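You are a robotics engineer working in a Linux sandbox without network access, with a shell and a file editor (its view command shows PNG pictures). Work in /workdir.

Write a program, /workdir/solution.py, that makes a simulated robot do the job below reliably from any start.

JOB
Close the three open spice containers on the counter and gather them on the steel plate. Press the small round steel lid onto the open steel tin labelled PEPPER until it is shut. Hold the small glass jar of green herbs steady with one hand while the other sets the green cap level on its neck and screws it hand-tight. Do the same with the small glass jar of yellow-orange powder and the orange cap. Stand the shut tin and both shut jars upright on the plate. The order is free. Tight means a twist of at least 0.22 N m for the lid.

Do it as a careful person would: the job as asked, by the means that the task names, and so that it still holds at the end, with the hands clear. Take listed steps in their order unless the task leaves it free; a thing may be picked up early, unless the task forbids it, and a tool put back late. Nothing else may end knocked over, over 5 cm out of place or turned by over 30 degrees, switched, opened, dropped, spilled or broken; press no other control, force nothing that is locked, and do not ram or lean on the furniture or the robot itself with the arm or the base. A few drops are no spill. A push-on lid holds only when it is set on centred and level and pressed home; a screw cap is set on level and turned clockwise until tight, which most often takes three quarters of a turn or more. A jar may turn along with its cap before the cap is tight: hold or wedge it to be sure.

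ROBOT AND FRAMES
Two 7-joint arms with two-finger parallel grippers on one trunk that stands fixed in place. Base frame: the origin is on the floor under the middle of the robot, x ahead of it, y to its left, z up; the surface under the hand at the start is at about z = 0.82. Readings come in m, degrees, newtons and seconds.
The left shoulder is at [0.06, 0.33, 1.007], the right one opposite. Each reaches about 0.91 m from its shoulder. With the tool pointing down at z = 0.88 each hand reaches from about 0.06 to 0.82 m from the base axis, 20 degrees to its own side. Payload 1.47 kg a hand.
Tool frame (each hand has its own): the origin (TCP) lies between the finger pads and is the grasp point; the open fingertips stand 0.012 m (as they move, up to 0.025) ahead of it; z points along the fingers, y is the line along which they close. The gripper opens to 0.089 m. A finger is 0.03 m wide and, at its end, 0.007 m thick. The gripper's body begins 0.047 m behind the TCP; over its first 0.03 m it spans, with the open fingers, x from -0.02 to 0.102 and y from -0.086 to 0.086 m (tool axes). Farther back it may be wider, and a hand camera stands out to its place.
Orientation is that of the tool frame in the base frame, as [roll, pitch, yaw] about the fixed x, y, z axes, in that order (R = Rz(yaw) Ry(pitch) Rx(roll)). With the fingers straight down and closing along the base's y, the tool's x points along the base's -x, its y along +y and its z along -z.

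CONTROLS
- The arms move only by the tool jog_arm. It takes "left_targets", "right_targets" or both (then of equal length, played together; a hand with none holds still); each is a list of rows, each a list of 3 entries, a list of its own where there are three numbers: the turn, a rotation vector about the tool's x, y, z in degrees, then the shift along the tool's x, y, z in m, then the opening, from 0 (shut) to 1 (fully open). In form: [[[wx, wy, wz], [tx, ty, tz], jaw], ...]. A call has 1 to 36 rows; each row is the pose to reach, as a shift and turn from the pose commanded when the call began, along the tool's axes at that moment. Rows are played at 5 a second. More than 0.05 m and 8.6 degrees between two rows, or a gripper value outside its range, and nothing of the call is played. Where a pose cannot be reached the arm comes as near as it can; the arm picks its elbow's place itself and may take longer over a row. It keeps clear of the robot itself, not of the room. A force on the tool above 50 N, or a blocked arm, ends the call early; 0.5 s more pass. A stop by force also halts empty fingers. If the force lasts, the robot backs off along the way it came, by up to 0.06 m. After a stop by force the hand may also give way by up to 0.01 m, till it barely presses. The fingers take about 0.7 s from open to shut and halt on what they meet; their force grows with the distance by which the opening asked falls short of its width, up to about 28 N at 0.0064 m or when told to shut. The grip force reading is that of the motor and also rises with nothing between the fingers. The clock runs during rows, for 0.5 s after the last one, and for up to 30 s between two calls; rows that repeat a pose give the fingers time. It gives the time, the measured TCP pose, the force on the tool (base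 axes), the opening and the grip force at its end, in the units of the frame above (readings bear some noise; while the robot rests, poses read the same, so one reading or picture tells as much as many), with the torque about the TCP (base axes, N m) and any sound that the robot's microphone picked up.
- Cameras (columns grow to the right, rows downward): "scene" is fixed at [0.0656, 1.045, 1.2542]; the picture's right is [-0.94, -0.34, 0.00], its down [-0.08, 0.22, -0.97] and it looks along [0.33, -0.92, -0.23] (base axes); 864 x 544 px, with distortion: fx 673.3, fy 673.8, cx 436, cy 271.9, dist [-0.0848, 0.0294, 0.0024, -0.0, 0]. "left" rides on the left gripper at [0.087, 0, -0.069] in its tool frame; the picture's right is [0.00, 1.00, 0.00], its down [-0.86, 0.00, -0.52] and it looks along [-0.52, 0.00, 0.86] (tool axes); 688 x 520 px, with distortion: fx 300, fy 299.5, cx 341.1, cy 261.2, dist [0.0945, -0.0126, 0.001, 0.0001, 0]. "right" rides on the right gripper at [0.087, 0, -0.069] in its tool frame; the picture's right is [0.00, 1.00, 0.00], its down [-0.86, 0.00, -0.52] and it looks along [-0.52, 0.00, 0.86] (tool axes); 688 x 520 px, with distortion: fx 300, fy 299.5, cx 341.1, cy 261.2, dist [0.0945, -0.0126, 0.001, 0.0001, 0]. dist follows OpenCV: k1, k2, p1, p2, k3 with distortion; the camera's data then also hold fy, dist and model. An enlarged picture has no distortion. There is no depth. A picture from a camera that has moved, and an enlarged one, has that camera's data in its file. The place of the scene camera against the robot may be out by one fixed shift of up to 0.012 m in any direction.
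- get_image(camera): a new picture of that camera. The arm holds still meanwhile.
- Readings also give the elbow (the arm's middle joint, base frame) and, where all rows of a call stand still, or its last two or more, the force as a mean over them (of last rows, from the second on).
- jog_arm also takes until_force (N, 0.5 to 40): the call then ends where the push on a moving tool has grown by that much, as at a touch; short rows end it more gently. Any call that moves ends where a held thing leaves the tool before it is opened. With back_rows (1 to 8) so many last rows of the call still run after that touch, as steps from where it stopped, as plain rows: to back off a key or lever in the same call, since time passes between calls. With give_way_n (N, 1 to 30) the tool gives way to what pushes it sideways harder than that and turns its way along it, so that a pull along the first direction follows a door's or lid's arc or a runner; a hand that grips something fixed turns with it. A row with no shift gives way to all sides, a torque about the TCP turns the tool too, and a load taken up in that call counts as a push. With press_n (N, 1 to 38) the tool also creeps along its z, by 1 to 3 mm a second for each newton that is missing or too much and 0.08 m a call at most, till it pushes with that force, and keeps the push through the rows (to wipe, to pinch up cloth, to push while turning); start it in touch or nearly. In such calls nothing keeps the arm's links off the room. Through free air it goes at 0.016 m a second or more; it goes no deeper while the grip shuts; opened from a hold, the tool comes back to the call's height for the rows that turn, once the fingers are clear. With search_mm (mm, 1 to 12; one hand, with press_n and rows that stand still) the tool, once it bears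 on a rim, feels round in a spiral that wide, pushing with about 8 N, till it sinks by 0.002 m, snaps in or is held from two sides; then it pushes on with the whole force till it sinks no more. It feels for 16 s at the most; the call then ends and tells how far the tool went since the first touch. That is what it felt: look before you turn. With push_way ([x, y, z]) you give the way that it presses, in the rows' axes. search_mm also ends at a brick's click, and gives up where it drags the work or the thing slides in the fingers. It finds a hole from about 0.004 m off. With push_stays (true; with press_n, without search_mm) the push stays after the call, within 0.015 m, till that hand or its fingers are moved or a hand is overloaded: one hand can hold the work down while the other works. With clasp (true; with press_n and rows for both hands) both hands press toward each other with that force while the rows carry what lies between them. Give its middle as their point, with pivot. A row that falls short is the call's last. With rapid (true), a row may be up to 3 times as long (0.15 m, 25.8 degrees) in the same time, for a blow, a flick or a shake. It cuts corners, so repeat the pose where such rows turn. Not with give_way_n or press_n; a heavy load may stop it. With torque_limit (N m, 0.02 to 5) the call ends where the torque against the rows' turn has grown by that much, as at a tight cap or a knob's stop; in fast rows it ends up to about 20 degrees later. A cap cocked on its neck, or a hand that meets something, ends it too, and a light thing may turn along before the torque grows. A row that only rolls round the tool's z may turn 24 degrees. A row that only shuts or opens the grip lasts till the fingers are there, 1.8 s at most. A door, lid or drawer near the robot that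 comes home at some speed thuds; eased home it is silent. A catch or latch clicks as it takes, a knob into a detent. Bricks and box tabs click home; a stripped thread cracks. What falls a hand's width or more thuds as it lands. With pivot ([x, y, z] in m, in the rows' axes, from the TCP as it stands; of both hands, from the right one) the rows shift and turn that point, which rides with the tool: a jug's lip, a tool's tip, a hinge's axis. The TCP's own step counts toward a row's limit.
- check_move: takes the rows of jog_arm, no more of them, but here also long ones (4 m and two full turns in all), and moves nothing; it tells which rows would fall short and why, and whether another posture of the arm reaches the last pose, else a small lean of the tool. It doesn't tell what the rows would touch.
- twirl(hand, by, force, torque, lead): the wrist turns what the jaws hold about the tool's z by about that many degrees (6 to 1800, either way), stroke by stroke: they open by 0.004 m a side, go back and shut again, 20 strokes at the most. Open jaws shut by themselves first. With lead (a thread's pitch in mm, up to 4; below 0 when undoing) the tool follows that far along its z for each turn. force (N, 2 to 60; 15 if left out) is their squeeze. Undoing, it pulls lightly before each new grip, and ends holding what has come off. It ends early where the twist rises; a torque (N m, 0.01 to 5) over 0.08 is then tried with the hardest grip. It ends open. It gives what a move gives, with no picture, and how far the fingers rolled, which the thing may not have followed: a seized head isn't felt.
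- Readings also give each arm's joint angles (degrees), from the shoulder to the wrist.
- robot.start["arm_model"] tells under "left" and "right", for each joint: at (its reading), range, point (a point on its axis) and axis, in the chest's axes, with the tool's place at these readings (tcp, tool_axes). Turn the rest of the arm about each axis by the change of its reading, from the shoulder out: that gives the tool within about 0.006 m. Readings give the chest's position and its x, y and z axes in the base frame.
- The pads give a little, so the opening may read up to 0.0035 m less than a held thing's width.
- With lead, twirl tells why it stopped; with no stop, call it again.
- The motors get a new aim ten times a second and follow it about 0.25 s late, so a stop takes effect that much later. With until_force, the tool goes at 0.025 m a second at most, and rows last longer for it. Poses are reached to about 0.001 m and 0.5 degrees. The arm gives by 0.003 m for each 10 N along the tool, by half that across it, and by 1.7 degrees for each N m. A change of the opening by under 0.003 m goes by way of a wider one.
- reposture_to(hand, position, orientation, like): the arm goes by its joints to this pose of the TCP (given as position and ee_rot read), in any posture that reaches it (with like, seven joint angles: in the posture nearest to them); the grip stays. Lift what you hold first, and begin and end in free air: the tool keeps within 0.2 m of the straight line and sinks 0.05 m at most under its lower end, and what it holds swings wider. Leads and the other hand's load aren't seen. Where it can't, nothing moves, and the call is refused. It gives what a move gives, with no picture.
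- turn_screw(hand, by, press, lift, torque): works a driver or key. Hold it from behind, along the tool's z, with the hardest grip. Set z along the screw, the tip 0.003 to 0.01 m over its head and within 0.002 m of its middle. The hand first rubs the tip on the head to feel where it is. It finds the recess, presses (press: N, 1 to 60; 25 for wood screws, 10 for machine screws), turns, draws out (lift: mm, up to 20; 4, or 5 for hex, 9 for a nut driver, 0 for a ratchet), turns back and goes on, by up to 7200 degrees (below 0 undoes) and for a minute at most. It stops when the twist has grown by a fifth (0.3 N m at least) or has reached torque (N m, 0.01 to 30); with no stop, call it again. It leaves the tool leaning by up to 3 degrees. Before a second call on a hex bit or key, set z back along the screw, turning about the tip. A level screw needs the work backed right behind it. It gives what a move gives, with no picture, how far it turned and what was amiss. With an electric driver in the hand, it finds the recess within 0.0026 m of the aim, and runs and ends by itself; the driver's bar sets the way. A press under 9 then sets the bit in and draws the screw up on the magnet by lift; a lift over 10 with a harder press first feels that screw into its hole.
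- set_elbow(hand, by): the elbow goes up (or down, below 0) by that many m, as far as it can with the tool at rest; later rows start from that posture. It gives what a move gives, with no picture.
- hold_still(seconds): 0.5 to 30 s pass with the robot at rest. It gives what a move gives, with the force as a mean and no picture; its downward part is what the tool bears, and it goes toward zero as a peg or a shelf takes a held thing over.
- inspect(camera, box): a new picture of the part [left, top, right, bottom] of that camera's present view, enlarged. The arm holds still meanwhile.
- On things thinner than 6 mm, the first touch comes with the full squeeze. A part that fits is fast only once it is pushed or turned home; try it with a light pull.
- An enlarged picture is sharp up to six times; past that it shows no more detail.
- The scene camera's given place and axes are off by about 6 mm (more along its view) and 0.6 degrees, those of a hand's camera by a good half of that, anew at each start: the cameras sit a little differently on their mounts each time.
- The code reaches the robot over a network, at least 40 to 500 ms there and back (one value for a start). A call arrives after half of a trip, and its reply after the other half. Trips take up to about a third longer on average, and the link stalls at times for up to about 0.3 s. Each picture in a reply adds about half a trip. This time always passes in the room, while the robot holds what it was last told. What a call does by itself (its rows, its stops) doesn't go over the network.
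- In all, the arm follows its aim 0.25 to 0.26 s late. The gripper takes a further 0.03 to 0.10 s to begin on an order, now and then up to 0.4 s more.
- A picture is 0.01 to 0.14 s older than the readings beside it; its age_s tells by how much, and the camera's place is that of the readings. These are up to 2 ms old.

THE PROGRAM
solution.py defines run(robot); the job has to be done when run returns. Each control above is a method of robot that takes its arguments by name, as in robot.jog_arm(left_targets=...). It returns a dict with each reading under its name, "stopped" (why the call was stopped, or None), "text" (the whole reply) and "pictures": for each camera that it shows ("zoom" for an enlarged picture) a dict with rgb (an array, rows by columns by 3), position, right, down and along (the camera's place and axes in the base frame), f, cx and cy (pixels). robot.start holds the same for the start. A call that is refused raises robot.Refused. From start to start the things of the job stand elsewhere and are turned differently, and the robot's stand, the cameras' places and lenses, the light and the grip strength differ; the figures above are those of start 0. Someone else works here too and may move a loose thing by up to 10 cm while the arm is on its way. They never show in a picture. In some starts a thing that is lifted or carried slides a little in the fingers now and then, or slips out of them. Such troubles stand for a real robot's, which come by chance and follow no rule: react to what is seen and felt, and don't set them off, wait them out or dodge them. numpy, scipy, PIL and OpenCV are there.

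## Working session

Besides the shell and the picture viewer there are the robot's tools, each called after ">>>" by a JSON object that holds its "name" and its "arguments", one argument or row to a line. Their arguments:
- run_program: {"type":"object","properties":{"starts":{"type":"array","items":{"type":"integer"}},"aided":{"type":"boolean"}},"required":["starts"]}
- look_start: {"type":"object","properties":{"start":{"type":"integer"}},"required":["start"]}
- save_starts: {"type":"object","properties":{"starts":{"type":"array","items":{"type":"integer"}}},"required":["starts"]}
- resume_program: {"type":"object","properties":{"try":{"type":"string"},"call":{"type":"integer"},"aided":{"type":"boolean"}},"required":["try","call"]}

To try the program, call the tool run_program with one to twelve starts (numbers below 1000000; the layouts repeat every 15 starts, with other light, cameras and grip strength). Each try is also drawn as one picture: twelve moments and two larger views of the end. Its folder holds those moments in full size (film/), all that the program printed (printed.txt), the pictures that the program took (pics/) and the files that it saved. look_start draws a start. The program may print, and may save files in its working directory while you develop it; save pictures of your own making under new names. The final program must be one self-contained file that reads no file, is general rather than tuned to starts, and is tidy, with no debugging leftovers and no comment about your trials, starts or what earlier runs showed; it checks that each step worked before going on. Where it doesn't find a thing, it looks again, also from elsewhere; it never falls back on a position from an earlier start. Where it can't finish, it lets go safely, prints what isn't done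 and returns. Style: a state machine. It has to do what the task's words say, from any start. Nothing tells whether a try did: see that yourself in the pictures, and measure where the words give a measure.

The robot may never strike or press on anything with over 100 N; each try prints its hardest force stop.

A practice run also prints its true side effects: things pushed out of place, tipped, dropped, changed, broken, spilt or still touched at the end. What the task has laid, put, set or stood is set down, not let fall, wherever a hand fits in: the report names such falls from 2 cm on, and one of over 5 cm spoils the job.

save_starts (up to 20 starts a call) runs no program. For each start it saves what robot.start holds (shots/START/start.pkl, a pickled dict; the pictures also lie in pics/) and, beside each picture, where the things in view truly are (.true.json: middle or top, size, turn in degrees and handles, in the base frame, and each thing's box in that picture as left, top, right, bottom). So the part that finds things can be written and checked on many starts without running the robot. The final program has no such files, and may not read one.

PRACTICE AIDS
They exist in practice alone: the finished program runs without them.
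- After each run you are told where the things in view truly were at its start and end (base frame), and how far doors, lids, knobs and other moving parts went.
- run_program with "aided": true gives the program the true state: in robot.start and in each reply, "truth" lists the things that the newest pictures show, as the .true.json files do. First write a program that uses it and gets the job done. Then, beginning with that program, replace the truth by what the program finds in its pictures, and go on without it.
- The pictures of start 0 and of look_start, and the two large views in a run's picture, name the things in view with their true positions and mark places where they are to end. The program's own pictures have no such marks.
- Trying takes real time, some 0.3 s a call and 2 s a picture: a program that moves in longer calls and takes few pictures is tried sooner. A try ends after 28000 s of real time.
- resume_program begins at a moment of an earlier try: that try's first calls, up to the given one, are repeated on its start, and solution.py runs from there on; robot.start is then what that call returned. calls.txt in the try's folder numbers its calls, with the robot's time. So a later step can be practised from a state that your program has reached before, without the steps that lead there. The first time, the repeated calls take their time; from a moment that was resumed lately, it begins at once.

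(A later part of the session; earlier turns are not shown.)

```bash
cd /workdir; cat dev/p3_plan.py
```

```text
# ---------------------------------------------------------------- the things and the room between them

PLATE_FLOOR, PLATE_FLOOR_RADIUS = COUNTER + 0.004, 0.086
SLOTS = ((0.036, 0.0), (0.049, -130.0), (0.049, 130.0))     # on the plate, for the tin, the first jar and the second
LEANING = 68.0                                  # dip of a hand that leans out to reach farther
TIPPING_DIPS = (120.0, 30.0)                    # a cover is tipped over by pitching the hand from the one to the other
LOW_LIFT, LIFT = 0.012, 0.036                   # how high things are carried over the bare counter, and over the plate's rim
HOLD_HEIGHT, HOLD_DIP, HOLD_RUN = COUNTER + 0.059, 6.0, 0.08
LEAST_GAP, EASY_GAP = 0.006, 0.02


class Thing:
    """What is known about one of the things of the job."""

    def __init__(self, name):
        self.name, self.shape = name, SHAPES[name]
        self.xy, self.floor = None, COUNTER
        self.lost = False
        self.misses = []                        # places where a close look did not show it
        self.cover = None                       # of a container: the lid or cap that is fitted to it
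        self.shut = False
        self.setbacks = 0
        self.fallen = False                     # whether it has ever slipped out of the fingers
        self.upturned = False                   # of a cover
        self.lying = None                       # of a cap on its side: the azimuth of its axis
        self.turned = 0.0                       # of a cap: how far it has been screwed on

    @property
    def radius(self):
        return max(self.shape.radius, self.cover.shape.radius if self.cover else 0.0)

    @property
    def face(self):
        """What shows of it from above: that part's name and the height of its foot."""
        return (self.cover.name, self.floor + self.cover.shape.seat) if self.cover else (self.name, self.floor)

    @property
    def top(self):
        name, foot = self.face
        return foot + (SHAPES[name].height if self.lying is None else 2 * self.radius)

    @property
    def opening(self):
        """How wide the fingers go round it."""
        return min(2 * self.radius + 0.018, FULL_OPENING)

    def fills(self, width):
        """Whether fingers this far apart are round its widest part."""
        return 2 * self.radius * math.cos(math.radians(FACET / 2)) - 0.0013 < width < 2 * self.radius + 0.004

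    def doubt(self, xy):
        """What counts against its being at this place: the way from where it was, and close looks that missed it there."""
        way = 0.0 if self.xy is None else min(distance(xy, self.xy), 0.3)
        return 0.6 * way + 0.12 * sum(distance(xy, miss) < 0.02 for miss in self.misses)

    def lose_cover(self):
        """Its cover has turned out not to be fitted; it lies on top or has fallen off."""
        self.cover.xy, self.cover.floor, self.cover.fallen = self.xy, self.face[1] + 0.005, True
        self.cover = None


@dataclass(frozen=True)
class Carry:
    """How a thing gets to another place: the hand, its dip, and its azimuth at either end."""
    side: str
    dip: float
    first: float
    last: float


def block(*spans):
    """Points that fill a box."""
    lines = [np.linspace(first, last, math.ceil(abs(last - first) / 0.013) + 1) for first, last in spans]
    return np.stack(np.meshgrid(*lines), -1).reshape(-1, 3)


def hand_points(opening):
    """Points, in tool axes, on the body, camera, fingers and finger links of a hand."""
    half = opening / 2
    finger = np.concatenate([block((-0.016, 0.016), (half, half + 0.015), (-0.025, tip_length(opening))),
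                             block((-0.016, 0.016), (half, half + 0.046), (-0.05, -0.025))])
    return np.concatenate([block((-0.028, 0.028), (-0.052, 0.052), (-0.045, -0.045)),
                           block((-0.038, 0.038), (-0.052, 0.052), (-0.075, -0.075)),
                           block((0.03, 0.112), (-0.016, 0.016), (-0.058, -0.058)),
                           block((-0.062, -0.03), (-0.018, 0.018), (-0.078, -0.078)),
                           finger, finger * (1.0, -1.0, 1.0)])


def holder_points():
    """Points, in tool axes, that the level hand and its wrist pass on their way to a jar."""
    return np.concatenate([hand_points(FULL_OPENING),
                           block((-0.016, -0.016), (-0.09, 0.09), (-0.32 - HOLD_RUN, -0.025)),
                           block((0.0, 0.0), (0.09, 0.16), (-0.32 - HOLD_RUN, -0.18)),
                           block((-0.06, -0.06), (-0.025, 0.025), (-0.14 - HOLD_RUN, -0.075))])


def look_position(thing, xy, azimuth, dip):
    """Where the hand is when its camera looks at a thing from close by."""
    offset = {"plate": (0.03, 0.0, 0.25), "tin": (0.057, 0.0, 0.08)}.get(thing.face[0], (0.057, 0.0, 0.135))
    return at(xy, thing.top) - tool_axes(azimuth, dip) @ offset


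def hold_position(xy, azimuth, back=0.0):
    return at(xy, HOLD_HEIGHT) - (0.006 + back) * tool_axes(azimuth, HOLD_DIP)[:, 2]


def stroke(xy, hold_azimuth):
    """The azimuths between which the right hand turns a cap, clear of the left hand's camera and of its own stop."""
    middle = radial("right", xy) + wrap(hold_azimuth - radial("right", xy))
    return middle + 50.0, max(middle - 40.0, radial("right", xy) - 145.0)


def nearest_flats(flats, azimuth):
    """Of the azimuths at which the fingers meet flat sides, given by one of them, the nearest to `azimuth`."""
    return flats + FACET * np.round((azimuth - flats) / FACET)


def carry_height(thing, goal, lift=LIFT):
    return max(thing.floor, goal[2]) + thing.shape.grip + lift


class Layout:
    """The things on the counter, and where the hands find room among them."""

    def __init__(self):
        self.things = {name: Thing(name) for name in SHAPES}
        self.area = None                        # two corners of the part of the counter that the things were found on
        self.slot_turn = 90.0

    def __getitem__(self, name):
        return self.things[name]

    @property
    def apart(self):
        """The things that are not fitted to another."""
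        covers = [thing.cover for thing in self.things.values()]
        return [thing for thing in self.things.values() if thing not in covers]

    def others(self, *ignored):
        return [thing for thing in self.apart if thing.xy is not None and thing not in ignored]

    def cover_for(self, container):
        return self[COVERS[container.name]]

    def floor_at(self, xy):
        return PLATE_FLOOR if distance(xy, self["plate"].xy) < self["plate"].radius else COUNTER

    def on_plate(self, thing):
        return (thing.floor == PLATE_FLOOR and not thing.lost
                and distance(thing.xy, self["plate"].xy) + thing.shape.radius < PLATE_FLOOR_RADIUS)

    def gathered(self, container):
        return container.shut and self.on_plate(container)

    def place(self, thing, xy, floor):
        """Note where a thing is. What stands on the plate goes along if that has been moved."""
        if thing.name == "plate" and thing.xy is not None and distance(xy, thing.xy) > 0.012:
            for other in self.others(thing):
                if other.floor == PLATE_FLOOR:
                    other.xy = other.xy + xy - thing.xy
        thing.xy, thing.floor = xy, floor

    def sightings(self, thing, views, found):
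        """Where a thing may be, going by wide views and by the things found so far, as (score, xy, floor)."""
        name, foot = thing.face
        may_be_on_plate = thing.fallen or thing.floor == PLATE_FLOOR
        options = []
        for score, xy in candidates(views, name, COUNTER + foot - thing.floor):
            beneath = [other.name for other in found if distance(xy, other.xy) < thing.radius + other.radius - 0.005]
            if not beneath or (beneath == ["plate"] and may_be_on_plate):
                options.append((score, xy, self.floor_at(xy) if beneath else COUNTER))
        for container in found:
            if thing.fallen and COVERS.get(container.name) == name:
                top = container.floor + thing.shape.seat + 0.005
                options += [(0.6 * score, xy, top) for score, xy in candidates(views, name, top)
                            if distance(xy, container.xy) < container.radius]
        return options

    def measure(self, thing, view, least):
        """Update a thing's place from a close view; tells whether at least this share of its outline shows there."""
        name, foot = thing.face
        if thing.name in COVERS.values():
            xy, rise, shown, lying, upturned = fit_cover(view, thing.shape, at(thing.xy, foot))
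        else:
            xy, rise, shown = fit_resting(view, SHAPES[name], at(thing.xy, foot), on_jar=name == "orange cap")
            lying, upturned = None, False
        if shown < least or abs(rise) > 0.025:
            return False
        self.place(thing, xy, thing.floor)
        thing.lying, thing.upturned, thing.misses = lying, upturned, []
        return True

    def outside(self, xy):
        return np.maximum(self.area[0] - xy, xy - self.area[1]).max(-1)

    def gap(self, points, *ignored):
        """The least distance of these points from the things; of the plate, only the rim counts."""
        others = self.others(*ignored)
        out = np.linalg.norm(points[:, None, :2] - [thing.xy for thing in others], axis=-1)
        hollow = [PLATE_FLOOR_RADIUS if thing.name == "plate" else -1.0 for thing in others]
        beside = np.maximum(out - [thing.radius for thing in others], hollow - out)
        return np.maximum(beside, points[:, 2:] - [thing.top for thing in others]).min()

    def grip(self, side, thing, foot=None, dip=DOWN):
        """The (merit, azimuth) of the best grip from above on a thing with its foot at this place, or None."""
        foot = at(thing.xy, thing.floor) if foot is None else foot
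        position, points = foot + thing.shape.grip * UP, hand_points(thing.opening)
        beneath = [other for other in self.others() if other.top <= foot[2] + 0.01 and distance(other.xy, foot) < other.radius]
        swings = (-FACET / 2, 0.0, FACET / 2) if thing.name in FACETED and not thing.cover else (0.0,)
        rolls = range(-140, 141, 10) if thing.lying is None else [wrap(thing.lying + way - radial(side, foot)) for way in (0, 180)]
        options = []
        for roll in rolls:
            azimuth = radial(side, foot) + roll
            if all(reaches(side, place, azimuth, dip) for place in (at(foot, TRAVEL_HEIGHT), look_position(thing, foot, azimuth, dip))):
                placed = position + np.concatenate([points @ tool_axes(azimuth + swing, dip).T for swing in swings])
                gap, overhang = self.gap(placed, thing, *beneath), max(self.outside(placed[:, :2]).max(), 0.0)
                if gap >= LEAST_GAP:
                    options.append((min(gap, EASY_GAP) - 0.00004 * abs(roll) - 0.05 * overhang, azimuth))
        return max(options, default=None)

    def carry(self, thing, goal):
        """The best way to take a thing to where its foot is at `goal`, or None."""
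        options = []
        for side in SHOULDER:
            for dip, cost in ((DOWN, 0.0), (LEANING, 0.01)) if thing.name in COVERS else ((DOWN, 0.0),):
                pick = self.grip(side, thing, dip=dip)
                place = pick and self.grip(side, thing, goal, dip)
                if place:
                    options.append((min(pick[0], place[0]) - cost, Carry(side, dip, pick[1], place[1])))
        return max(options, key=lambda option: option[0], default=(0.0, None))[1]

    def room_on_the_way(self, thing, side, position, azimuth, dip, *ignored):
        """The gap round a hand that carries a thing low over the counter."""
        if not reaches(side, position, azimuth, dip):
            return -1.0
        rim = [at(thing.radius * heading(angle), -thing.shape.grip) for angle in range(0, 360, 20)]
        points = np.concatenate([hand_points(2 * thing.radius) @ tool_axes(azimuth, dip).T, rim])
        return self.gap(position + points, thing, *ignored)

    def route(self, thing, carry, goal):
        """The place by way of which a thing gets to `goal` low over the counter, or None. The hand turns on the first leg."""
        def room(xy, azimuth):
            return self.room_on_the_way(thing, carry.side, at(xy, carry_height(thing, goal)), azimuth, carry.dip, self["plate"])

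        def clear(first, second, azimuths):
            count = math.ceil(max(distance(first, second) / 0.015, abs(azimuths[1] - azimuths[0]) / 15.0)) + 1
            return all(room(xy, azimuth) >= min(EASY_GAP, ends + 0.2 * min(distance(xy, thing.xy), distance(xy, goal)))
                       for xy, azimuth in zip(np.linspace(first, second, count), np.linspace(*azimuths, count)))

        ends = max(min(room(thing.xy, carry.first), room(goal, carry.last)) - 0.004, 0.0)
        ways = sorted([thing.xy, *self.grid(0.04)], key=lambda xy: distance(thing.xy, xy) + distance(xy, goal)
                      + 0.01 * distance(xy, (thing.xy + goal[:2]) / 2))
        return next((xy for xy in ways if clear(thing.xy, xy, (carry.first, carry.last))
                     and clear(xy, goal[:2], (carry.last, carry.last))), None)

    def leg_height(self, thing, side, dip, leg, goal):
        """The height for a leg of a route, given by x, y and azimuth at either end: just off the counter where that is bare."""
        low = carry_height(thing, goal, LOW_LIFT)
        bare = all(self.room_on_the_way(thing, side, at(pose, low), pose[2], dip) > 0.012 for pose in np.linspace(*leg, 5))
        return low if bare else carry_height(thing, goal)

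    def low_stretch(self, cover, side, position, azimuth, goal):
        """How far a hand that has just lifted a cover gets toward a place before it has to rise."""
        way = np.linspace(position, at(goal, position[2]), math.ceil(distance(position, goal) / 0.01) + 1)
        rooms = [self.room_on_the_way(cover, side, place, azimuth, DOWN, self["plate"]) for place in way]
        blocked = next((k for k, room in enumerate(rooms) if room < min(EASY_GAP, max(rooms[0] - 0.002, 0.0))), len(way))
        return way[max(blocked - 1, 0)]

    def hold(self, jar):
        """The azimuth from which the left hand best holds a jar for the right hand, or None."""
        points, options = holder_points(), []
        for roll in range(-60, -29, 5):
            azimuth = radial("left", jar.xy) + roll
            first, last = stroke(jar.xy, azimuth)
            wrist = distance(hold_position(jar.xy, azimuth, 0.24), SHOULDER["left"])
            if 0.30 < wrist < 0.62 and first - last >= 45.0 and reaches("right", look_position(jar, jar.xy, first, DOWN), first):
                placed = hold_position(jar.xy, azimuth) + points @ tool_axes(azimuth, HOLD_DIP).T
                gap = self.gap(placed, jar, self.cover_for(jar))
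                if gap >= LEAST_GAP:
                    options.append((min(gap, EASY_GAP) - 0.0002 * abs(roll + 45), azimuth))
        return max(options, default=(0.0, None))[1]

    def closing_side(self, container):
        """How many of a container and its cover are out of reach for the hand best placed to close it, and that hand."""
        def cover_fault(side):
            return not (container.cover or self.grip(side, self.cover_for(container)))

        if container.name != "tin":
            return (self.hold(container) is None) + cover_fault("right"), "right"
        return min(((not self.grip(side, container)) + cover_fault(side), side) for side in SHOULDER)

    def slot(self, container):
        """Where a container's foot goes on the plate: its own place there, or the nearest one with room."""
        plate, tin = self["plate"], self["tin"]
        jars = sorted((self["green jar"], self["orange jar"]), key=lambda jar: (not self.gathered(jar), jar is not container))
        slots = dict(zip((tin, *jars), SLOTS))

        def own_place(thing, turn):
            radius, angle = slots[thing]
            return at(plate.xy + radius * heading(turn + angle), PLATE_FLOOR)

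        def served(thing, foot):
            return (all(distance(foot, other.xy) > thing.radius + other.radius + 0.01 for other in self.others(thing, plate))
                    and any(self.grip(side, thing, foot, dip) for side in SHOULDER for dip in (DOWN, LEANING)))

        if not any(map(self.gathered, slots)):
            self.slot_turn = next((turn for turn in (90.0, 60.0, 120.0, 30.0, 150.0, 0.0, 180.0)
                                   if all(served(thing, own_place(thing, turn)) for thing in slots)), 90.0)
        places = [own_place(container, self.slot_turn + turn) for turn in sorted(range(-170, 181, 10), key=abs)]
        return next((foot for foot in places if served(container, foot)), places[0])

    def hindrances(self, container):
        """How much keeps the next step with a container from being done where the things now stand; 0 if nothing does."""
        return int(not self.carry(container, self.slot(container))) if container.shut else self.closing_side(container)[0]

    def grid(self, spacing):
        return np.stack(np.meshgrid(*[np.arange(least, most, spacing) for least, most in zip(*self.area)]), -1).reshape(-1, 2)

    def is_free(self, thing, xy, margin):
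        return all(distance(xy, other.xy) > thing.radius + other.radius + margin for other in self.others(thing))

    def free_places(self, thing):
        """Places on the counter with room for a thing, the nearest first."""
        places = [xy for xy in self.grid(0.02) if self.outside(xy) < 0.01 - thing.radius and self.is_free(thing, xy, 0.03)]
        return sorted(places, key=lambda xy: distance(xy, thing.xy))

    def helpful_move(self, container):
        """The shortest move, as a thing and its new place, after which less hinders the work on a container; or two Nones."""
        def helps(thing, xy):
            home, (thing.xy, thing.floor) = (thing.xy, thing.floor), (xy, COUNTER)
            left = self.hindrances(container)
            thing.xy, thing.floor = home
            return left < present

        present = self.hindrances(container)
        movable = [thing for thing in self.others(self["plate"])
                   if not thing.lost and (thing in (container, self.cover_for(container)) or helps(thing, None))]
        moves = [(thing, xy) for thing in movable for xy in self.free_places(thing)]
        for thing, xy in sorted(moves, key=lambda move: (self.gathered(move[0]), distance(move[0].xy, move[1]))):
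            if self.carry(thing, at(xy, COUNTER)) and all(helps(thing, xy + 0.01 * heading(angle)) for angle in (0, 90, 180, 270)):
                return thing, xy
        return None, None

    def tipping_place(self, cover):
        """A hand and a place where it has room to tip a cover over, or two Nones. The hand points away from its shoulder."""
        points = np.concatenate([hand_points(cover.opening), block((-0.05, -0.05), (-0.05, 0.05), (-0.25, -0.1))])
        sides = [side for side in SHOULDER if self.grip(side, cover)]
        for xy in self.free_places(cover):
            for side in sides:
                azimuth = radial(side, xy)
                placed = at(xy, COUNTER + 0.025) + np.concatenate([points @ tool_axes(azimuth, dip).T for dip in (*TIPPING_DIPS, DOWN)])
                if (0.42 < distance(xy, SHOULDER[side]) < 0.56 and self.outside(xy + 0.13 * heading(azimuth)) < 0.05
                        and self.gap(placed, cover) > 0.012):
                    return side, xy
        return None, None
```

```bash
cd /workdir; cat dev/p2_vision.py dev/p2b_survey.py
```

```text
# ---------------------------------------------------------------- what the things look like

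@dataclass(frozen=True)
class Shape:
    """A round thing. Heights count from its foot."""
    radius: float
    height: float
    rings: tuple                                # the (radius, height) rings that make its outline
    colour: str
    grip: float = 0.0                           # height of the TCP when it is gripped from above
    seat: float = 0.0                           # of a cover: its foot's height on the container


CAP_RINGS = ((0.0195, 0.001), (0.0195, 0.016))
JAR_RINGS = ((0.0213, 0.004), (0.0217, 0.070), (0.0173, 0.098))
SHAPES = {
    "plate": Shape(0.104, 0.020, ((0.104, 0.020),), "steel"),
    "green jar": Shape(0.0215, 0.100, JAR_RINGS, "olive", grip=0.073),
    "orange jar": Shape(0.0215, 0.100, JAR_RINGS, "yellow", grip=0.073),
    "tin": Shape(0.036, 0.075, ((0.036, 0.075),), "steel", grip=0.065),
    "lid": Shape(0.0395, 0.014, ((0.0379, 0.0125),), "steel", grip=0.018, seat=0.064),
    "green cap": Shape(0.0195, 0.018, CAP_RINGS, "green", grip=0.027, seat=0.086),
    "orange cap": Shape(0.0195, 0.018, CAP_RINGS, "orange", grip=0.027, seat=0.086),
}
COVERS = {"tin": "lid", "green jar": "green cap", "orange jar": "orange cap"}
FACETED, FACET = ("tin", "lid"), 30.0           # these have twelve flat sides, and fit together only side to side


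def sample(image, pixels):
    """The image's values at these (column, row) places, 0 outside of it."""
    flat = pixels.reshape(-1, 2).astype(np.float32)
    padded = np.resize(flat, (math.ceil(len(flat) / 1024), 1024, 2))
    values = cv2.remap(image, padded, None, cv2.INTER_LINEAR)
    return values.reshape(-1, *image.shape[2:])[:len(flat)].reshape(*pixels.shape[:-1], *image.shape[2:])


class View:
    """A picture and its camera, which sits off its given place by `shift`."""

    def __init__(self, picture, shift=0.0):
        self.rgb = picture["rgb"].astype(np.float32)
        self.axes = np.column_stack([picture["right"], picture["down"], picture["along"]])
        self.origin = np.array(picture["position"]) + shift
        self.focal = np.array([picture["f"], picture.get("fy", picture["f"])])
        self.centre = np.array([picture["cx"], picture["cy"]])
        self.k1, self.k2 = picture.get("dist", (0.0, 0.0))[:2]

    def project(self, points):
        local = (points - self.origin) @ self.axes
        flat = local[..., :2] / np.maximum(local[..., 2:], 1e-3)
        spread = np.minimum((flat ** 2).sum(-1, keepdims=True), 3.0)
        return flat * (1 + self.k1 * spread + self.k2 * spread ** 2) * self.focal + self.centre

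    def scale(self, point):
        """Pixels to the metre at this point."""
        return self.focal[0] / max((point - self.origin) @ self.axes[:, 2], 0.01)

    def signal(self, colour):
        """An image that is high on a thing of this colour and low on the dark counter."""
        red, green, blue = np.moveaxis(self.rgb, -1, 0)
        if colour == "steel":
            return np.log(self.rgb.mean(-1) + 20.0)
        tint = {"green": green - red, "olive": green - blue, "orange": red - blue, "yellow": red - blue}[colour]
        return 2.0 * tint / (self.rgb.max(-1) + 60.0)


def outline(view, shape, foot, axes, count=96):
    """Points on the outline of a thing as this view sees it, counted from its foot, and the outward normals in the picture."""
    angles = np.linspace(0, 2 * np.pi, count, endpoint=False)
    points = np.concatenate([np.column_stack([r * np.cos(angles), r * np.sin(angles), np.full(count, z)])
                             for r, z in shape.rings]) @ axes.T
    pixels = view.project(foot + points)
    hull = ConvexHull(pixels).vertices
    hull = np.append(hull, hull[0])
    along = np.append(0.0, np.cumsum(np.linalg.norm(np.diff(pixels[hull], axis=0), axis=1)))
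    even = np.linspace(0, along[-1], count, endpoint=False)
    points = np.column_stack([np.interp(even, along, points[hull, k]) for k in range(3)])
    pixels = view.project(foot + points)
    tangents = np.roll(pixels, -1, 0) - np.roll(pixels, 1, 0)
    normals = np.column_stack([tangents[:, 1], -tangents[:, 0]])
    return points, normals / np.linalg.norm(normals, axis=1, keepdims=True)


def edge_slopes(image, blur):
    smooth = cv2.GaussianBlur(image, (0, 0), blur)
    return np.dstack([cv2.Sobel(smooth, cv2.CV_32F, 1, 0), cv2.Sobel(smooth, cv2.CV_32F, 0, 1)]) * (blur * 2.5 / 8)


def find_edges(slopes, pixels, normals, span):
    """For each outline point, the place of the steepest fall within `span` pixels along its normal, and that fall."""
    steps = np.linspace(-span, span, 41)
    places = pixels[:, None] + steps[:, None] * normals[:, None]
    falls = -(sample(slopes, places) * normals[:, None]).sum(-1)
    best, rows = falls.argmax(1), np.arange(len(pixels))
    return places[rows, best], np.where((best > 0) & (best < 40), falls[rows, best], 0.0)


def fit_resting(view, shape, guess, axes=np.eye(3), on_jar=False):
    """Fit a thing's outline near `guess`, its foot's middle. Of a cap on a jar, the side where the jar shows is left out.

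    Gives its foot's place, how much higher than the guess its size makes it seem, and the share of its outline that shows.
    """
    middle = np.mean([z for _, z in shape.rings]) * axes[:, 2]
    image, scale = view.signal(shape.colour), view.scale(guess + shape.height * axes[:, 2])
    downward = view.project(guess - 0.05 * UP) - view.project(guess)

    def free_outline(foot):
        points, normals = outline(view, shape, foot, axes)
        free = normals @ downward < (0.2 if on_jar else 2.0) * np.linalg.norm(downward)
        return points[free], normals[free]

    points, normals = free_outline(guess)
    shifts = np.stack(np.meshgrid(*[np.linspace(-0.02, 0.02, 41)] * 2, [0.0]), -1).reshape(-1, 3)
    coarse = edge_slopes(image, max(1.0, 0.0007 * scale))
    falls = -(sample(coarse, view.project(guess + shifts[:, None] + points)) * normals).sum(-1)
    foot = guess + shifts[np.clip(falls, 0.0, 0.4).mean(1).argmax()]
    fine = edge_slopes(image, max(0.8, 0.0002 * scale))
    for span in (0.003, 0.002, 0.0012):
        points, normals = free_outline(foot)
        edges, falls = find_edges(fine, view.project(foot + points), normals, max(span * scale, 2.0))
        weights = np.clip(falls / 0.3, 0.0, 1.0)

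        def misfit(place):
            return ((view.project(place + points) - edges) * normals).sum(1) / scale

        foot = least_squares(lambda place: np.append(weights * misfit(place), 0.02 * (place[2] - guess[2])),
                             foot, loss="cauchy", f_scale=0.0003, x_scale=0.001).x
    shown = (falls > 0.15) & (np.abs(misfit(foot)) < max(0.0008, 1.0 / scale))
    sight, rise = foot + middle - view.origin, foot[2] - guess[2]
    return (foot - sight * rise / sight[2])[:2], rise, shown.mean()


def groove_depth(view, shape, foot):
    """How much darker a cover's upper face is just inside its rim than to either side; an upturned one shows such a groove."""
    angles, radii = np.radians(np.arange(0, 360, 10)), shape.rings[0][0] * np.linspace(0.6, 0.98, 30)
    rays = np.column_stack([np.cos(angles), np.sin(angles), np.zeros(len(angles))])
    image = cv2.GaussianBlur(view.signal("steel"), (0, 0), 1.0)
    values = sample(image, view.project(foot + shape.rings[-1][1] * UP + rays[:, None] * radii[:, None]))
    inside, outside = np.maximum.accumulate(values, 1), np.maximum.accumulate(values[:, ::-1], 1)[:, ::-1]
    return np.median((np.minimum(inside, outside) - values).max(1))


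def fit_cover(view, shape, guess):
    """Fit a loose cover. Gives what fit_resting gives, the azimuth of its axis if it lies on its side, and whether it is upturned."""
    def on_side(azimuth):
        axes = tool_axes(azimuth, 0.0)
        half = axes[:, 2] * shape.height / 2
        drum = replace(shape, rings=((shape.radius, -0.0005), (shape.radius, shape.height + 0.0005)))
        xy, rise, shown = fit_resting(view, drum, guess + shape.radius * UP - half, axes)
        return xy + half[:2], rise, shown, azimuth, False

    xy, rise, shown = fit_resting(view, shape, guess)
    fits = [(xy, rise, shown, None, groove_depth(view, shape, at(xy, guess[2])) > 0.17)]
    if shown < 0.6 and shape.colour != "steel":
        fits += map(on_side, range(0, 180, 10))
    return max(fits, key=lambda fit: fit[2])

# ---------------------------------------------------------------- finding things in wide views

def ramp(values, low, high):
    return np.clip((values - low) / (high - low), 0.0, 1.0)


def arc(inner, outer, z, first=0.0, last=345.0, count=24):
    """Pairs of points on either side of a ring's edge: away from the camera, across, and up."""
    angles = np.radians(np.linspace(first, last, count))
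    rays = np.column_stack([np.cos(angles), np.sin(angles), np.zeros(count)])
    return np.stack([inner * rays + z * UP, outer * rays + z * UP], 1)


def flanks(inner, outer, heights):
    return np.concatenate([arc(inner, outer, z, 90.0, 270.0, 2) for z in heights])


def probes(name, slack):
    """Groups of (mask, point pairs); on the thing the mask is high at each first point and low at the second."""
    shape = SHAPES[name]
    radius, z = shape.rings[0]
    if name == "tin":
        return [("ridge", arc(radius - 0.0006, radius + slack + 0.003, z)),
                ("ridge", arc(radius - 0.0006, radius - slack - 0.004, z))]
    if shape.colour == "steel":
        return [("steel", arc(radius - slack, radius + slack, z))]
    if name.endswith("cap"):
        return [(shape.colour, np.concatenate([arc(0.014, 0.023 + slack, 0.016, -90.0, 90.0, 7),
                                               arc(0.012, 0.023 + slack, 0.002, 90.0, 270.0, 7)]))]
    wide = 0.024 + slack
    return [(shape.colour, np.concatenate([flanks(0.011, wide, (0.054, 0.061, 0.068)), flanks(0.003, wide, (0.058, 0.066))])),
            (shape.colour + " or label", np.concatenate([flanks(0.012, wide, (0.022, 0.036)),
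                                                         arc(0.012, wide, 0.008, 90.0, 270.0, 7)]))]


class WideView(View):
    """A hand camera's whole picture, with masks for the colours of the things."""

    HUES = {"green": (98.0, 155.0, 0.22), "olive": (56.0, 92.0, 0.22), "orange": (14.0, 46.0, 0.34), "yellow": (31.0, 56.0, 0.50)}

    def __init__(self, picture, shift=0.0):
        super().__init__(picture, shift)
        hue, saturation, value = np.moveaxis(cv2.cvtColor(self.rgb / 255.0, cv2.COLOR_RGB2HSV), -1, 0)
        label = ramp(value, 0.5, 0.7) * ramp(saturation, 0.35, 0.25)
        self.masks = {"steel": np.log(self.rgb.min(-1) + 20.0) / 0.7}
        self.masks["ridge"] = 2.0 * self.masks["steel"]
        for colour, (first, last, least) in self.HUES.items():
            self.masks[colour] = (ramp(hue, first - 4, first + 4) * ramp(hue, last + 4, last - 4)
                                  * ramp(saturation, least - 0.08, least + 0.08) * ramp(value, 0.15, 0.3))
            self.masks[colour + " or label"] = np.maximum(self.masks[colour], label)
        self.masks = {key: mask.astype(np.float32) for key, mask in self.masks.items()}
        self.clear = np.ones(hue.shape, np.float32)
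        rows, columns = hue.shape
        for side in (-1, 1):
            finger = np.array([(108, 50), (180, 50), (345, 200), (345, 260), (108, 260)]) * (side, 1) + self.centre
            cv2.fillPoly(self.clear, [finger.astype(np.int32)], 0.0)
        cv2.rectangle(self.clear, (0, 0), (columns - 1, rows - 1), 0.0, 4)

    def likeness(self, name, feet, slack):
        """How much the picture looks like this thing standing at each of these places, and how much of it would show."""
        away = (feet - self.origin) * (1.0, 1.0, 0.0) + (1e-6, 0.0, 0.0)
        away /= np.linalg.norm(away, axis=1, keepdims=True)
        frames = np.stack([away, np.cross(UP, away), np.broadcast_to(UP, away.shape)], 1)
        scores, shown = [], []
        for key, pairs in probes(name, slack):
            pixels = self.project(feet[:, None] + pairs.reshape(-1, 3) @ frames).reshape(len(feet), -1, 2, 2)
            mask, seen = self.masks[key], sample(self.clear, pixels[:, :, 0])
            peaks = cv2.dilate(mask, np.ones((3, 3) if slack > 0.003 else (2, 2), np.uint8)) if key == "ridge" else mask
            contrast = np.clip(sample(peaks, pixels[:, :, 0]) - sample(mask, pixels[:, :, 1]), -0.5, 1.0)
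            scores.append(np.maximum((contrast * seen).sum(1) / (seen.sum(1) + 0.5), 0.0))
            shown.append(seen.mean(1))
        return np.prod(scores, 0) ** (1.0 / len(scores)), np.mean(shown, 0) ** 2


def candidates(views, name, floor=COUNTER):
    """The likeliest places of a thing within the robot's reach, as (score, xy), best first."""
    grid = np.stack(np.meshgrid(np.arange(0.24, 0.82, 0.005), np.arange(-0.64, 0.56, 0.005), [floor]), -1).reshape(-1, 3)
    nearby = np.stack(np.meshgrid(*[np.linspace(-0.0075, 0.0075, 11)] * 2, [0.0]), -1).reshape(-1, 3)

    def pooled(results):
        scores, shown = np.array(results).transpose(1, 0, 2)
        return (scores * shown).sum(0) / (shown.sum(0) + 0.15)

    rough = pooled([view.likeness(name, grid, 0.005) for view in views])
    found = []
    for _ in range(8):
        peak = grid[rough.argmax()]
        rough[np.linalg.norm(grid - peak, axis=1) < 0.025] = -1.0
        results = [view.likeness(name, peak + nearby, 0.0025) for view in views]
        bests = [(score * shown).argmax() for score, shown in results]
        weights = np.array([score[k] * shown[k] for k, (score, shown) in zip(bests, results)]) + 1e-6
        score = pooled([(score[[k]], shown[[k]]) for k, (score, shown) in zip(bests, results)])[0]
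        found.append((score, (peak + weights @ nearby[bests] / weights.sum())[:2]))
    return sorted(found, key=lambda candidate: -candidate[0])
```

```bash
cd /workdir; cut -c1-330 runs/021_start73/trace.txt; ls runs/021_start73
```

```text
SURVEY call 0 t 0.0 
   identify {'plate': [0.635, 0.272], 'green jar': [0.377, 0.101], 'orange jar': [0.349, -0.185], 'tin': [0.583, 0.083], 'lid': [0.449, 0.318], 'green cap': [0.5, 0.081], 'orange cap': [0.528, -0.122]} True
CALIBRATE call 6 t 9.4 
   measure call 13 l lid/lid xy [0.4494 0.3225] moved 4.3 rise -2.0 shown 1.00  
   measure call 21 l lid/lid xy [0.4527 0.3188] moved 5.0 rise -1.8 shown 1.00  
   measure call 27 r orange cap/orange cap xy [ 0.5326 -0.119 ] moved 5.7 rise 2.3 shown 0.94  
   measure call 30 r orange cap/orange cap xy [ 0.5305 -0.1223] moved 4.0 rise 1.4 shown 1.00  
CHOOSE call 31 t 44.6 
GAUGE call 34 t 49.6 tin
   measure call 39 l tin/tin xy [0.5819 0.0824] moved 1.0 rise -0.3 shown 1.00  
   flats tin -18.3 
FETCH call 57 t 80.4 tin
   measure call 63 l lid/lid xy [0.45   0.3195] moved 2.8 rise -0.1 shown 1.00  
   flats lid -13.9 
SET_LID call 83 t 115.9 tin
   measure call 90 l tin/tin xy [0.5816 0.0825] moved 0.3 rise -0.1 shown 1.00  
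     call 93 l [0.5731, 0.0864, 0.9102] F [0.1, 0.0, 0.1] w 0.0765 stopped in row 13 (left hand): touch 
     call 96 l [0.5895, 0.0823, 0.9022] F [-0.8, -0.8, 0.1] w 0.0765 stopped in row 6 (left hand): touch 
PRESS call 97 t 137.0 tin
   measure call 105 l tin/lid xy [0.5884 0.0824] moved 0.8 rise 1.1 shown 1.00  
     call 109 l [0.5892, 0.0835, 0.9247] F [-0.7, 0.4, 0.7] w 0.0267 stopped in row 9 (left hand): touch ['heard: snap']
  TROUBLE the lid did not go home call 111 {'left': ([0.5905, 0.0823, 0.9237], 0.0287), 'right': ([0.359, -0.4999, 1.1503], 0.0889)}
RECOVER call 111 t 154.6 tin

SURVEY call 117 t 164.6 tin
   identify {'plate': [0.637, 0.272], 'green jar': [0.381, 0.102], 'orange jar': [0.355, -0.185], 'tin': [0.59, 0.082], 'lid': [0.591, 0.081, 0.8889999999999999], 'green cap': [0.5, 0.079], 'orange cap': [0.529, -0.119]} True
CALIBRATE call 123 t 170.5 tin
CHOOSE call 123 t 170.5 tin
TAKE_OFF call 123 t 170.5 tin
   measure call 130 l lid/lid xy [0.591  0.0808] moved 0.3 rise -3.9 shown 1.00  
   flats lid -17.7 
     call 163 l [0.5895, -0.0272, 0.9065] F [1.1, -0.5, -0.1] w 0.0765 stopped in row 6 (left hand): touch 
  TROUBLE the lid found no footing call 163 {'left': ([0.5895, -0.0272, 0.9065], 0.0765), 'right': ([0.36, -0.4997, 1.1498], 0.0889)}
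RECOVER call 163 t 221.4 tin

     call 170 l [0.5908, -0.0251, 0.9064] F [0.0, -0.2, -0.4] w 0.0765 stopped in row 3 (left hand): touch 
SURVEY call 175 t 239.6 tin
   identify {'plate': [0.637, 0.272], 'green jar': [0.382, 0.098], 'orange jar': [0.355, -0.183], 'tin': [0.59, 0.082], 'lid': [0.591, -0.024], 'green cap': [0.5, 0.079], 'orange cap': [0.529, -0.12]} False
   identify {'plate': [0.636, 0.274], 'green jar': [0.381, 0.098], 'orange jar': [0.357, -0.185], 'tin': [0.591, -0.024], 'lid': [0.531, -0.434], 'green cap': [0.501, 0.078], 'orange cap': [0.529, -0.12]} True
CALIBRATE call 187 t 251.7 tin
CHOOSE call 187 t 251.7 tin
GAUGE call 189 t 259.4 tin
   measure call 192 r tin/tin xy [ 0.59   -0.0236] moved 1.1 rise 10.3 shown 0.94  
  TROUBLE the tin is not between the fingers call 199 {'left': ([0.3599, 0.4999, 1.1501], 0.0887), 'right': ([0.591, -0.0236, 0.8847], 0.0887)}
RECOVER call 199 t 273.5 tin

SURVEY call 205 t 281.6 tin
   identify {'plate': [0.636, 0.272], 'green jar': [0.381, 0.101], 'orange jar': [0.353, -0.183], 'tin': [0.59, -0.024, 'LOST'], 'lid': [0.531, -0.443], 'green cap': [0.5, 0.08], 'orange cap': [0.53, -0.122]} False
   identify {'plate': [0.635, 0.274], 'green jar': [0.382, 0.103], 'orange jar': [0.353, -0.183], 'tin': [0.591, -0.024], 'lid': [0.531, -0.434], 'green cap': [0.5, 0.079], 'orange cap': [0.529, -0.121]} True
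CALIBRATE call 217 t 295.2 tin
CHOOSE call 217 t 295.2 tin
GAUGE call 219 t 303.3 tin
   measure call 224 r tin/tin xy [ 0.5903 -0.0243] moved 0.6 rise 10.3 shown 0.96  
  TROUBLE the tin is not between the fingers call 232 {'left': ([0.36, 0.5, 1.1499], 0.0887), 'right': ([0.5892, -0.0238, 0.8835], 0.0887)}
RECOVER call 232 t 321.4 tin

SURVEY call 238 t 328.7 tin
   identify {'plate': [0.636, 0.273], 'green jar': [0.381, 0.101], 'orange jar': [0.354, -0.189], 'tin': [0.59, -0.024, 'LOST'], 'lid': [0.53, -0.437], 'green cap': [0.499, 0.081], 'orange cap': [0.529, -0.118]} False
   identify {'plate': [0.636, 0.274], 'green jar': [0.378, 0.1], 'orange jar': [0.358, -0.187], 'tin': [0.59, -0.024], 'lid': [0.531, -0.434], 'green cap': [0.501, 0.08], 'orange cap': [0.529, -0.119]} True
CALIBRATE call 250 t 340.7 tin
CHOOSE call 250 t 340.7 tin
FETCH call 252 t 347.9 green jar
   measure call 257 r green cap/green cap xy [0.5003 0.0798] moved 0.4 rise -1.9 shown 1.00  
HOLD call 261 t 364.0 green jar
   measure call 273 r green jar/green jar xy [0.3787 0.1011] moved 0.8 rise -3.2 shown 0.71  
   measure call 277 r green jar/green jar xy [0.3776 0.1003] moved 1.4 rise -6.2 shown 0.48  
SET_CAP call 277 t 393.0 green jar
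     call 284 r [0.3801, 0.0999, 0.9466] F [0.6, 0.8, 1.1] w 0.039 stopped in row 10 (right hand): touch 
     call 285 r [0.3781, 0.0995, 0.9349] F [0.3, 1.3, 0.0] w 0.039 stopped in row 4 (right hand): it sank and bears again, or is held from two sides ['the right tool went since the first touch: [-0.0022, -0.0005, -0.0114]']
SCREW call 285 t 408.9 green jar
[-36 -0.01] [-48 0.02] [-60 -0.02] [-72 0.04] [-84 0.02] [-91 0.04] [-36 0.02] [-48 -0.01] [-60 0.02] [-72 -0.01] [-84 0.04] [-91 0.03] [-36 0.01] [-48 0.01] [-60 0.03] [-72 0.03] [-84 0.04] [-91 0.03] [-36 0.01] [-48 0.04] [-60 0.06] [-72 0.00] [-84 0.03] [-91 0.03] [-36 0.01] [-48 0.03] [-60 0.07] [-72 0.26] [-76 0.30] [-80 0.
CHOOSE call 335 t 478.2 green jar
GATHER call 335 t 478.2 green jar
   measure call 341 l plate/plate xy [0.6368 0.2741] moved 0.5 rise 0.9 shown 1.00  
   measure call 344 l green jar/green cap xy [0.3764 0.1002] moved 1.2 rise -3.9 shown 1.00  
   plate check off 2.9 shown 0.70
     call 367 l [0.6756, 0.2421, 0.8975] F [0.2, -0.3, 0.0] w 0.0423 stopped in row 6 (left hand): touch 
SURVEY call 369 t 519.5 green jar
   identify {'plate': [0.637, 0.272], 'green jar': [0.678, 0.245, 0.824], 'orange jar': [0.354, -0.183], 'tin': [0.59, -0.024, 'LOST'], 'lid': [0.53, -0.437], 'orange cap': [0.53, -0.12]} False
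   identify {'plate': [0.636, 0.274], 'green jar': [0.677, 0.244, 0.824], 'orange jar': [0.354, -0.183], 'tin': [0.59, -0.024], 'lid': [0.531, -0.434], 'orange cap': [0.529, -0.12]} True
CALIBRATE call 382 t 533.5 green jar
CHOOSE call 382 t 533.5 green jar
FETCH call 384 t 541.0 orange jar
   measure call 389 r orange cap/orange cap xy [ 0.5303 -0.12  ] moved 0.8 rise -0.3 shown 1.00  
HOLD call 397 t 560.1 orange jar
   measure call 406 r orange jar/orange jar xy [ 0.3527 -0.1883] moved 5.2 rise -0.3 shown 0.99  
   measure call 410 r orange jar/orange jar xy [ 0.3533 -0.188 ] moved 0.7 rise -2.6 shown 0.93  
SET_CAP call 410 t 587.3 orange jar
     call 416 r [0.3509, -0.188, 0.9406] F [0.0, 0.0, 0.2] w 0.0387 stopped in row 12 (right hand): touch 
     call 417 r [0.3532, -0.1884, 0.9293] F [0.8, -0.2, 1.2] w 0.0387 stopped in row 4 (right hand): it sank and bears again, or is held from two sides ['the right tool went since the first touch: [0.0014, -0.0005, -0.0114]']
SCREW call 417 t 601.6 orange jar
[-55 0.01] [-67 0.03] [-79 0.01] [-91 0.01] [-103 0.04] [-115 0.04] [-119 0.06] [-55 -0.03] [-67 0.00] [-79 0.02] [-91 0.01] [-103 0.02] [-115 0.02] [-119 0.01] [-55 0.01] [-67 0.03] [-79 0.02] [-91 0.03] [-103 0.01] [-115 0.01] [-119 0.04] [-55 0.01] [-67 0.02] [-79 0.04] [-91 0.03] [-103 -0.01] [-115 0.17] [-119 0.20] [-123 0.
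CHOOSE call 469 t 674.4 orange jar
GATHER call 469 t 674.4 orange jar
   measure call 475 l plate/plate xy [0.6368 0.274 ] moved 1.3 rise 1.1 shown 0.89  
   measure call 475 l green jar/green cap xy [0.6744 0.2423] moved 3.4 rise -6.6 shown 0.36  
   measure call 478 l orange jar/orange cap xy [ 0.353  -0.1877] moved 0.4 rise -5.4 shown 1.00  
   plate check off 1.8 shown 0.56
     call 515 l [0.5976, 0.2427, 0.8982] F [0.4, 0.3, 0.2] w 0.0429 stopped in row 14 (left hand): touch 
SURVEY call 519 t 731.7 orange jar
   identify {'plate': [0.636, 0.272], 'green jar': [0.675, 0.243, 0.824], 'orange jar': [0.595, 0.24, 0.824], 'tin': [0.59, -0.024, 'LOST'], 'lid': [0.53, -0.437]} False
   identify {'plate': [0.636, 0.274], 'green jar': [0.677, 0.242, 0.824], 'orange jar': [0.594, 0.242, 0.824], 'tin': [0.59, -0.023], 'lid': [0.531, -0.434]} True
CALIBRATE call 532 t 744.3 orange jar
CHOOSE call 532 t 744.3 orange jar
GAUGE call 534 t 750.7 tin
   measure call 539 r tin/tin xy [ 0.5894 -0.0234] moved 0.7 rise 10.3 shown 0.95  
  TROUBLE the tin is not between the fingers call 547 {'left': ([0.3597, 0.5001, 1.15], 0.0888), 'right': ([0.5893, -0.0232, 0.8849], 0.0889)}
RECOVER call 547 t 769.3 tin

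SURVEY call 553 t 778.0 tin
   identify {'plate': [0.636, 0.272], 'green jar': [0.676, 0.242, 0.824], 'orange jar': [0.595, 0.24, 0.824], 'tin': [0.589, -0.023, 'LOST'], 'lid': [0.53, -0.443]} False
   identify {'plate': [0.635, 0.274], 'green jar': [0.675, 0.243, 0.824], 'orange jar': [0.594, 0.242, 0.824], 'tin': [0.59, -0.024], 'lid': [0.531, -0.436]} True
CALIBRATE call 565 t 789.9 tin
CHOOSE call 565 t 789.9 tin
GAUGE call 567 t 796.8 tin
   measure call 570 r tin/tin xy [ 0.5895 -0.0234] moved 1.0 rise 10.6 shown 0.93  
  TROUBLE the tin is not between the fingers call 576 {'left': ([0.3598, 0.4999, 1.1502], 0.0888), 'right': ([0.5906, -0.0229, 0.8852], 0.0888)}
RECOVER call 576 t 809.7 tin

SURVEY call 582 t 817.9 tin
   identify {'plate': [0.637, 0.272], 'green jar': [0.675, 0.245, 0.824], 'orange jar': [0.595, 0.24, 0.824], 'tin': [0.59, -0.025], 'lid': [0.53, -0.437]} True
CALIBRATE call 588 t 824.0 tin
CHOOSE call 588 t 824.0 tin
GAUGE call 590 t 828.4 tin
   measure call 593 r tin/tin xy [ 0.5894 -0.0236] moved 1.5 rise 9.8 shown 0.90  
  TROUBLE the tin is not between the fingers call 601 {'left': ([0.3601, 0.4999, 1.1498], 0.0888), 'right': ([0.5897, -0.0234, 0.8854], 0.0886)}
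RECOVER call 601 t 842.9 tin

SURVEY call 607 t 850.9 tin
   identify {'plate': [0.636, 0.273], 'green jar': [0.675, 0.243, 0.824], 'orange jar': [0.595, 0.24, 0.824], 'tin': [0.589, -0.024, 'LOST'], 'lid': [0.53, -0.437]} False
   identify {'plate': [0.637, 0.273], 'green jar': [0.675, 0.242, 0.824], 'orange jar': [0.594, 0.243, 0.824], 'tin': [0.59, -0.023], 'lid': [0.53, -0.434]} True
CALIBRATE call 619 t 862.9 tin
CHOOSE call 619 t 862.9 tin
GAUGE call 621 t 870.7 tin
   measure call 625 r tin/tin xy [ 0.5898 -0.0237] moved 0.4 rise 10.4 shown 0.95  
  TROUBLE the tin is not between the fingers call 633 {'left': ([0.3598, 0.5, 1.15], 0.0888), 'right': ([0.5895, -0.0244, 0.8855], 0.0888)}
RECOVER call 633 t 886.6 tin

END t 893.3 calls 639 troubles 8 {'left': array([-0.00181014,  0.00194539, -0.00189779]), 'right': array([-0.00160766, -0.00183908,  0.00163626])}
calls.txt
film
film.png
log.pkl
pics
printed.txt
solution.py
trace.txt
```

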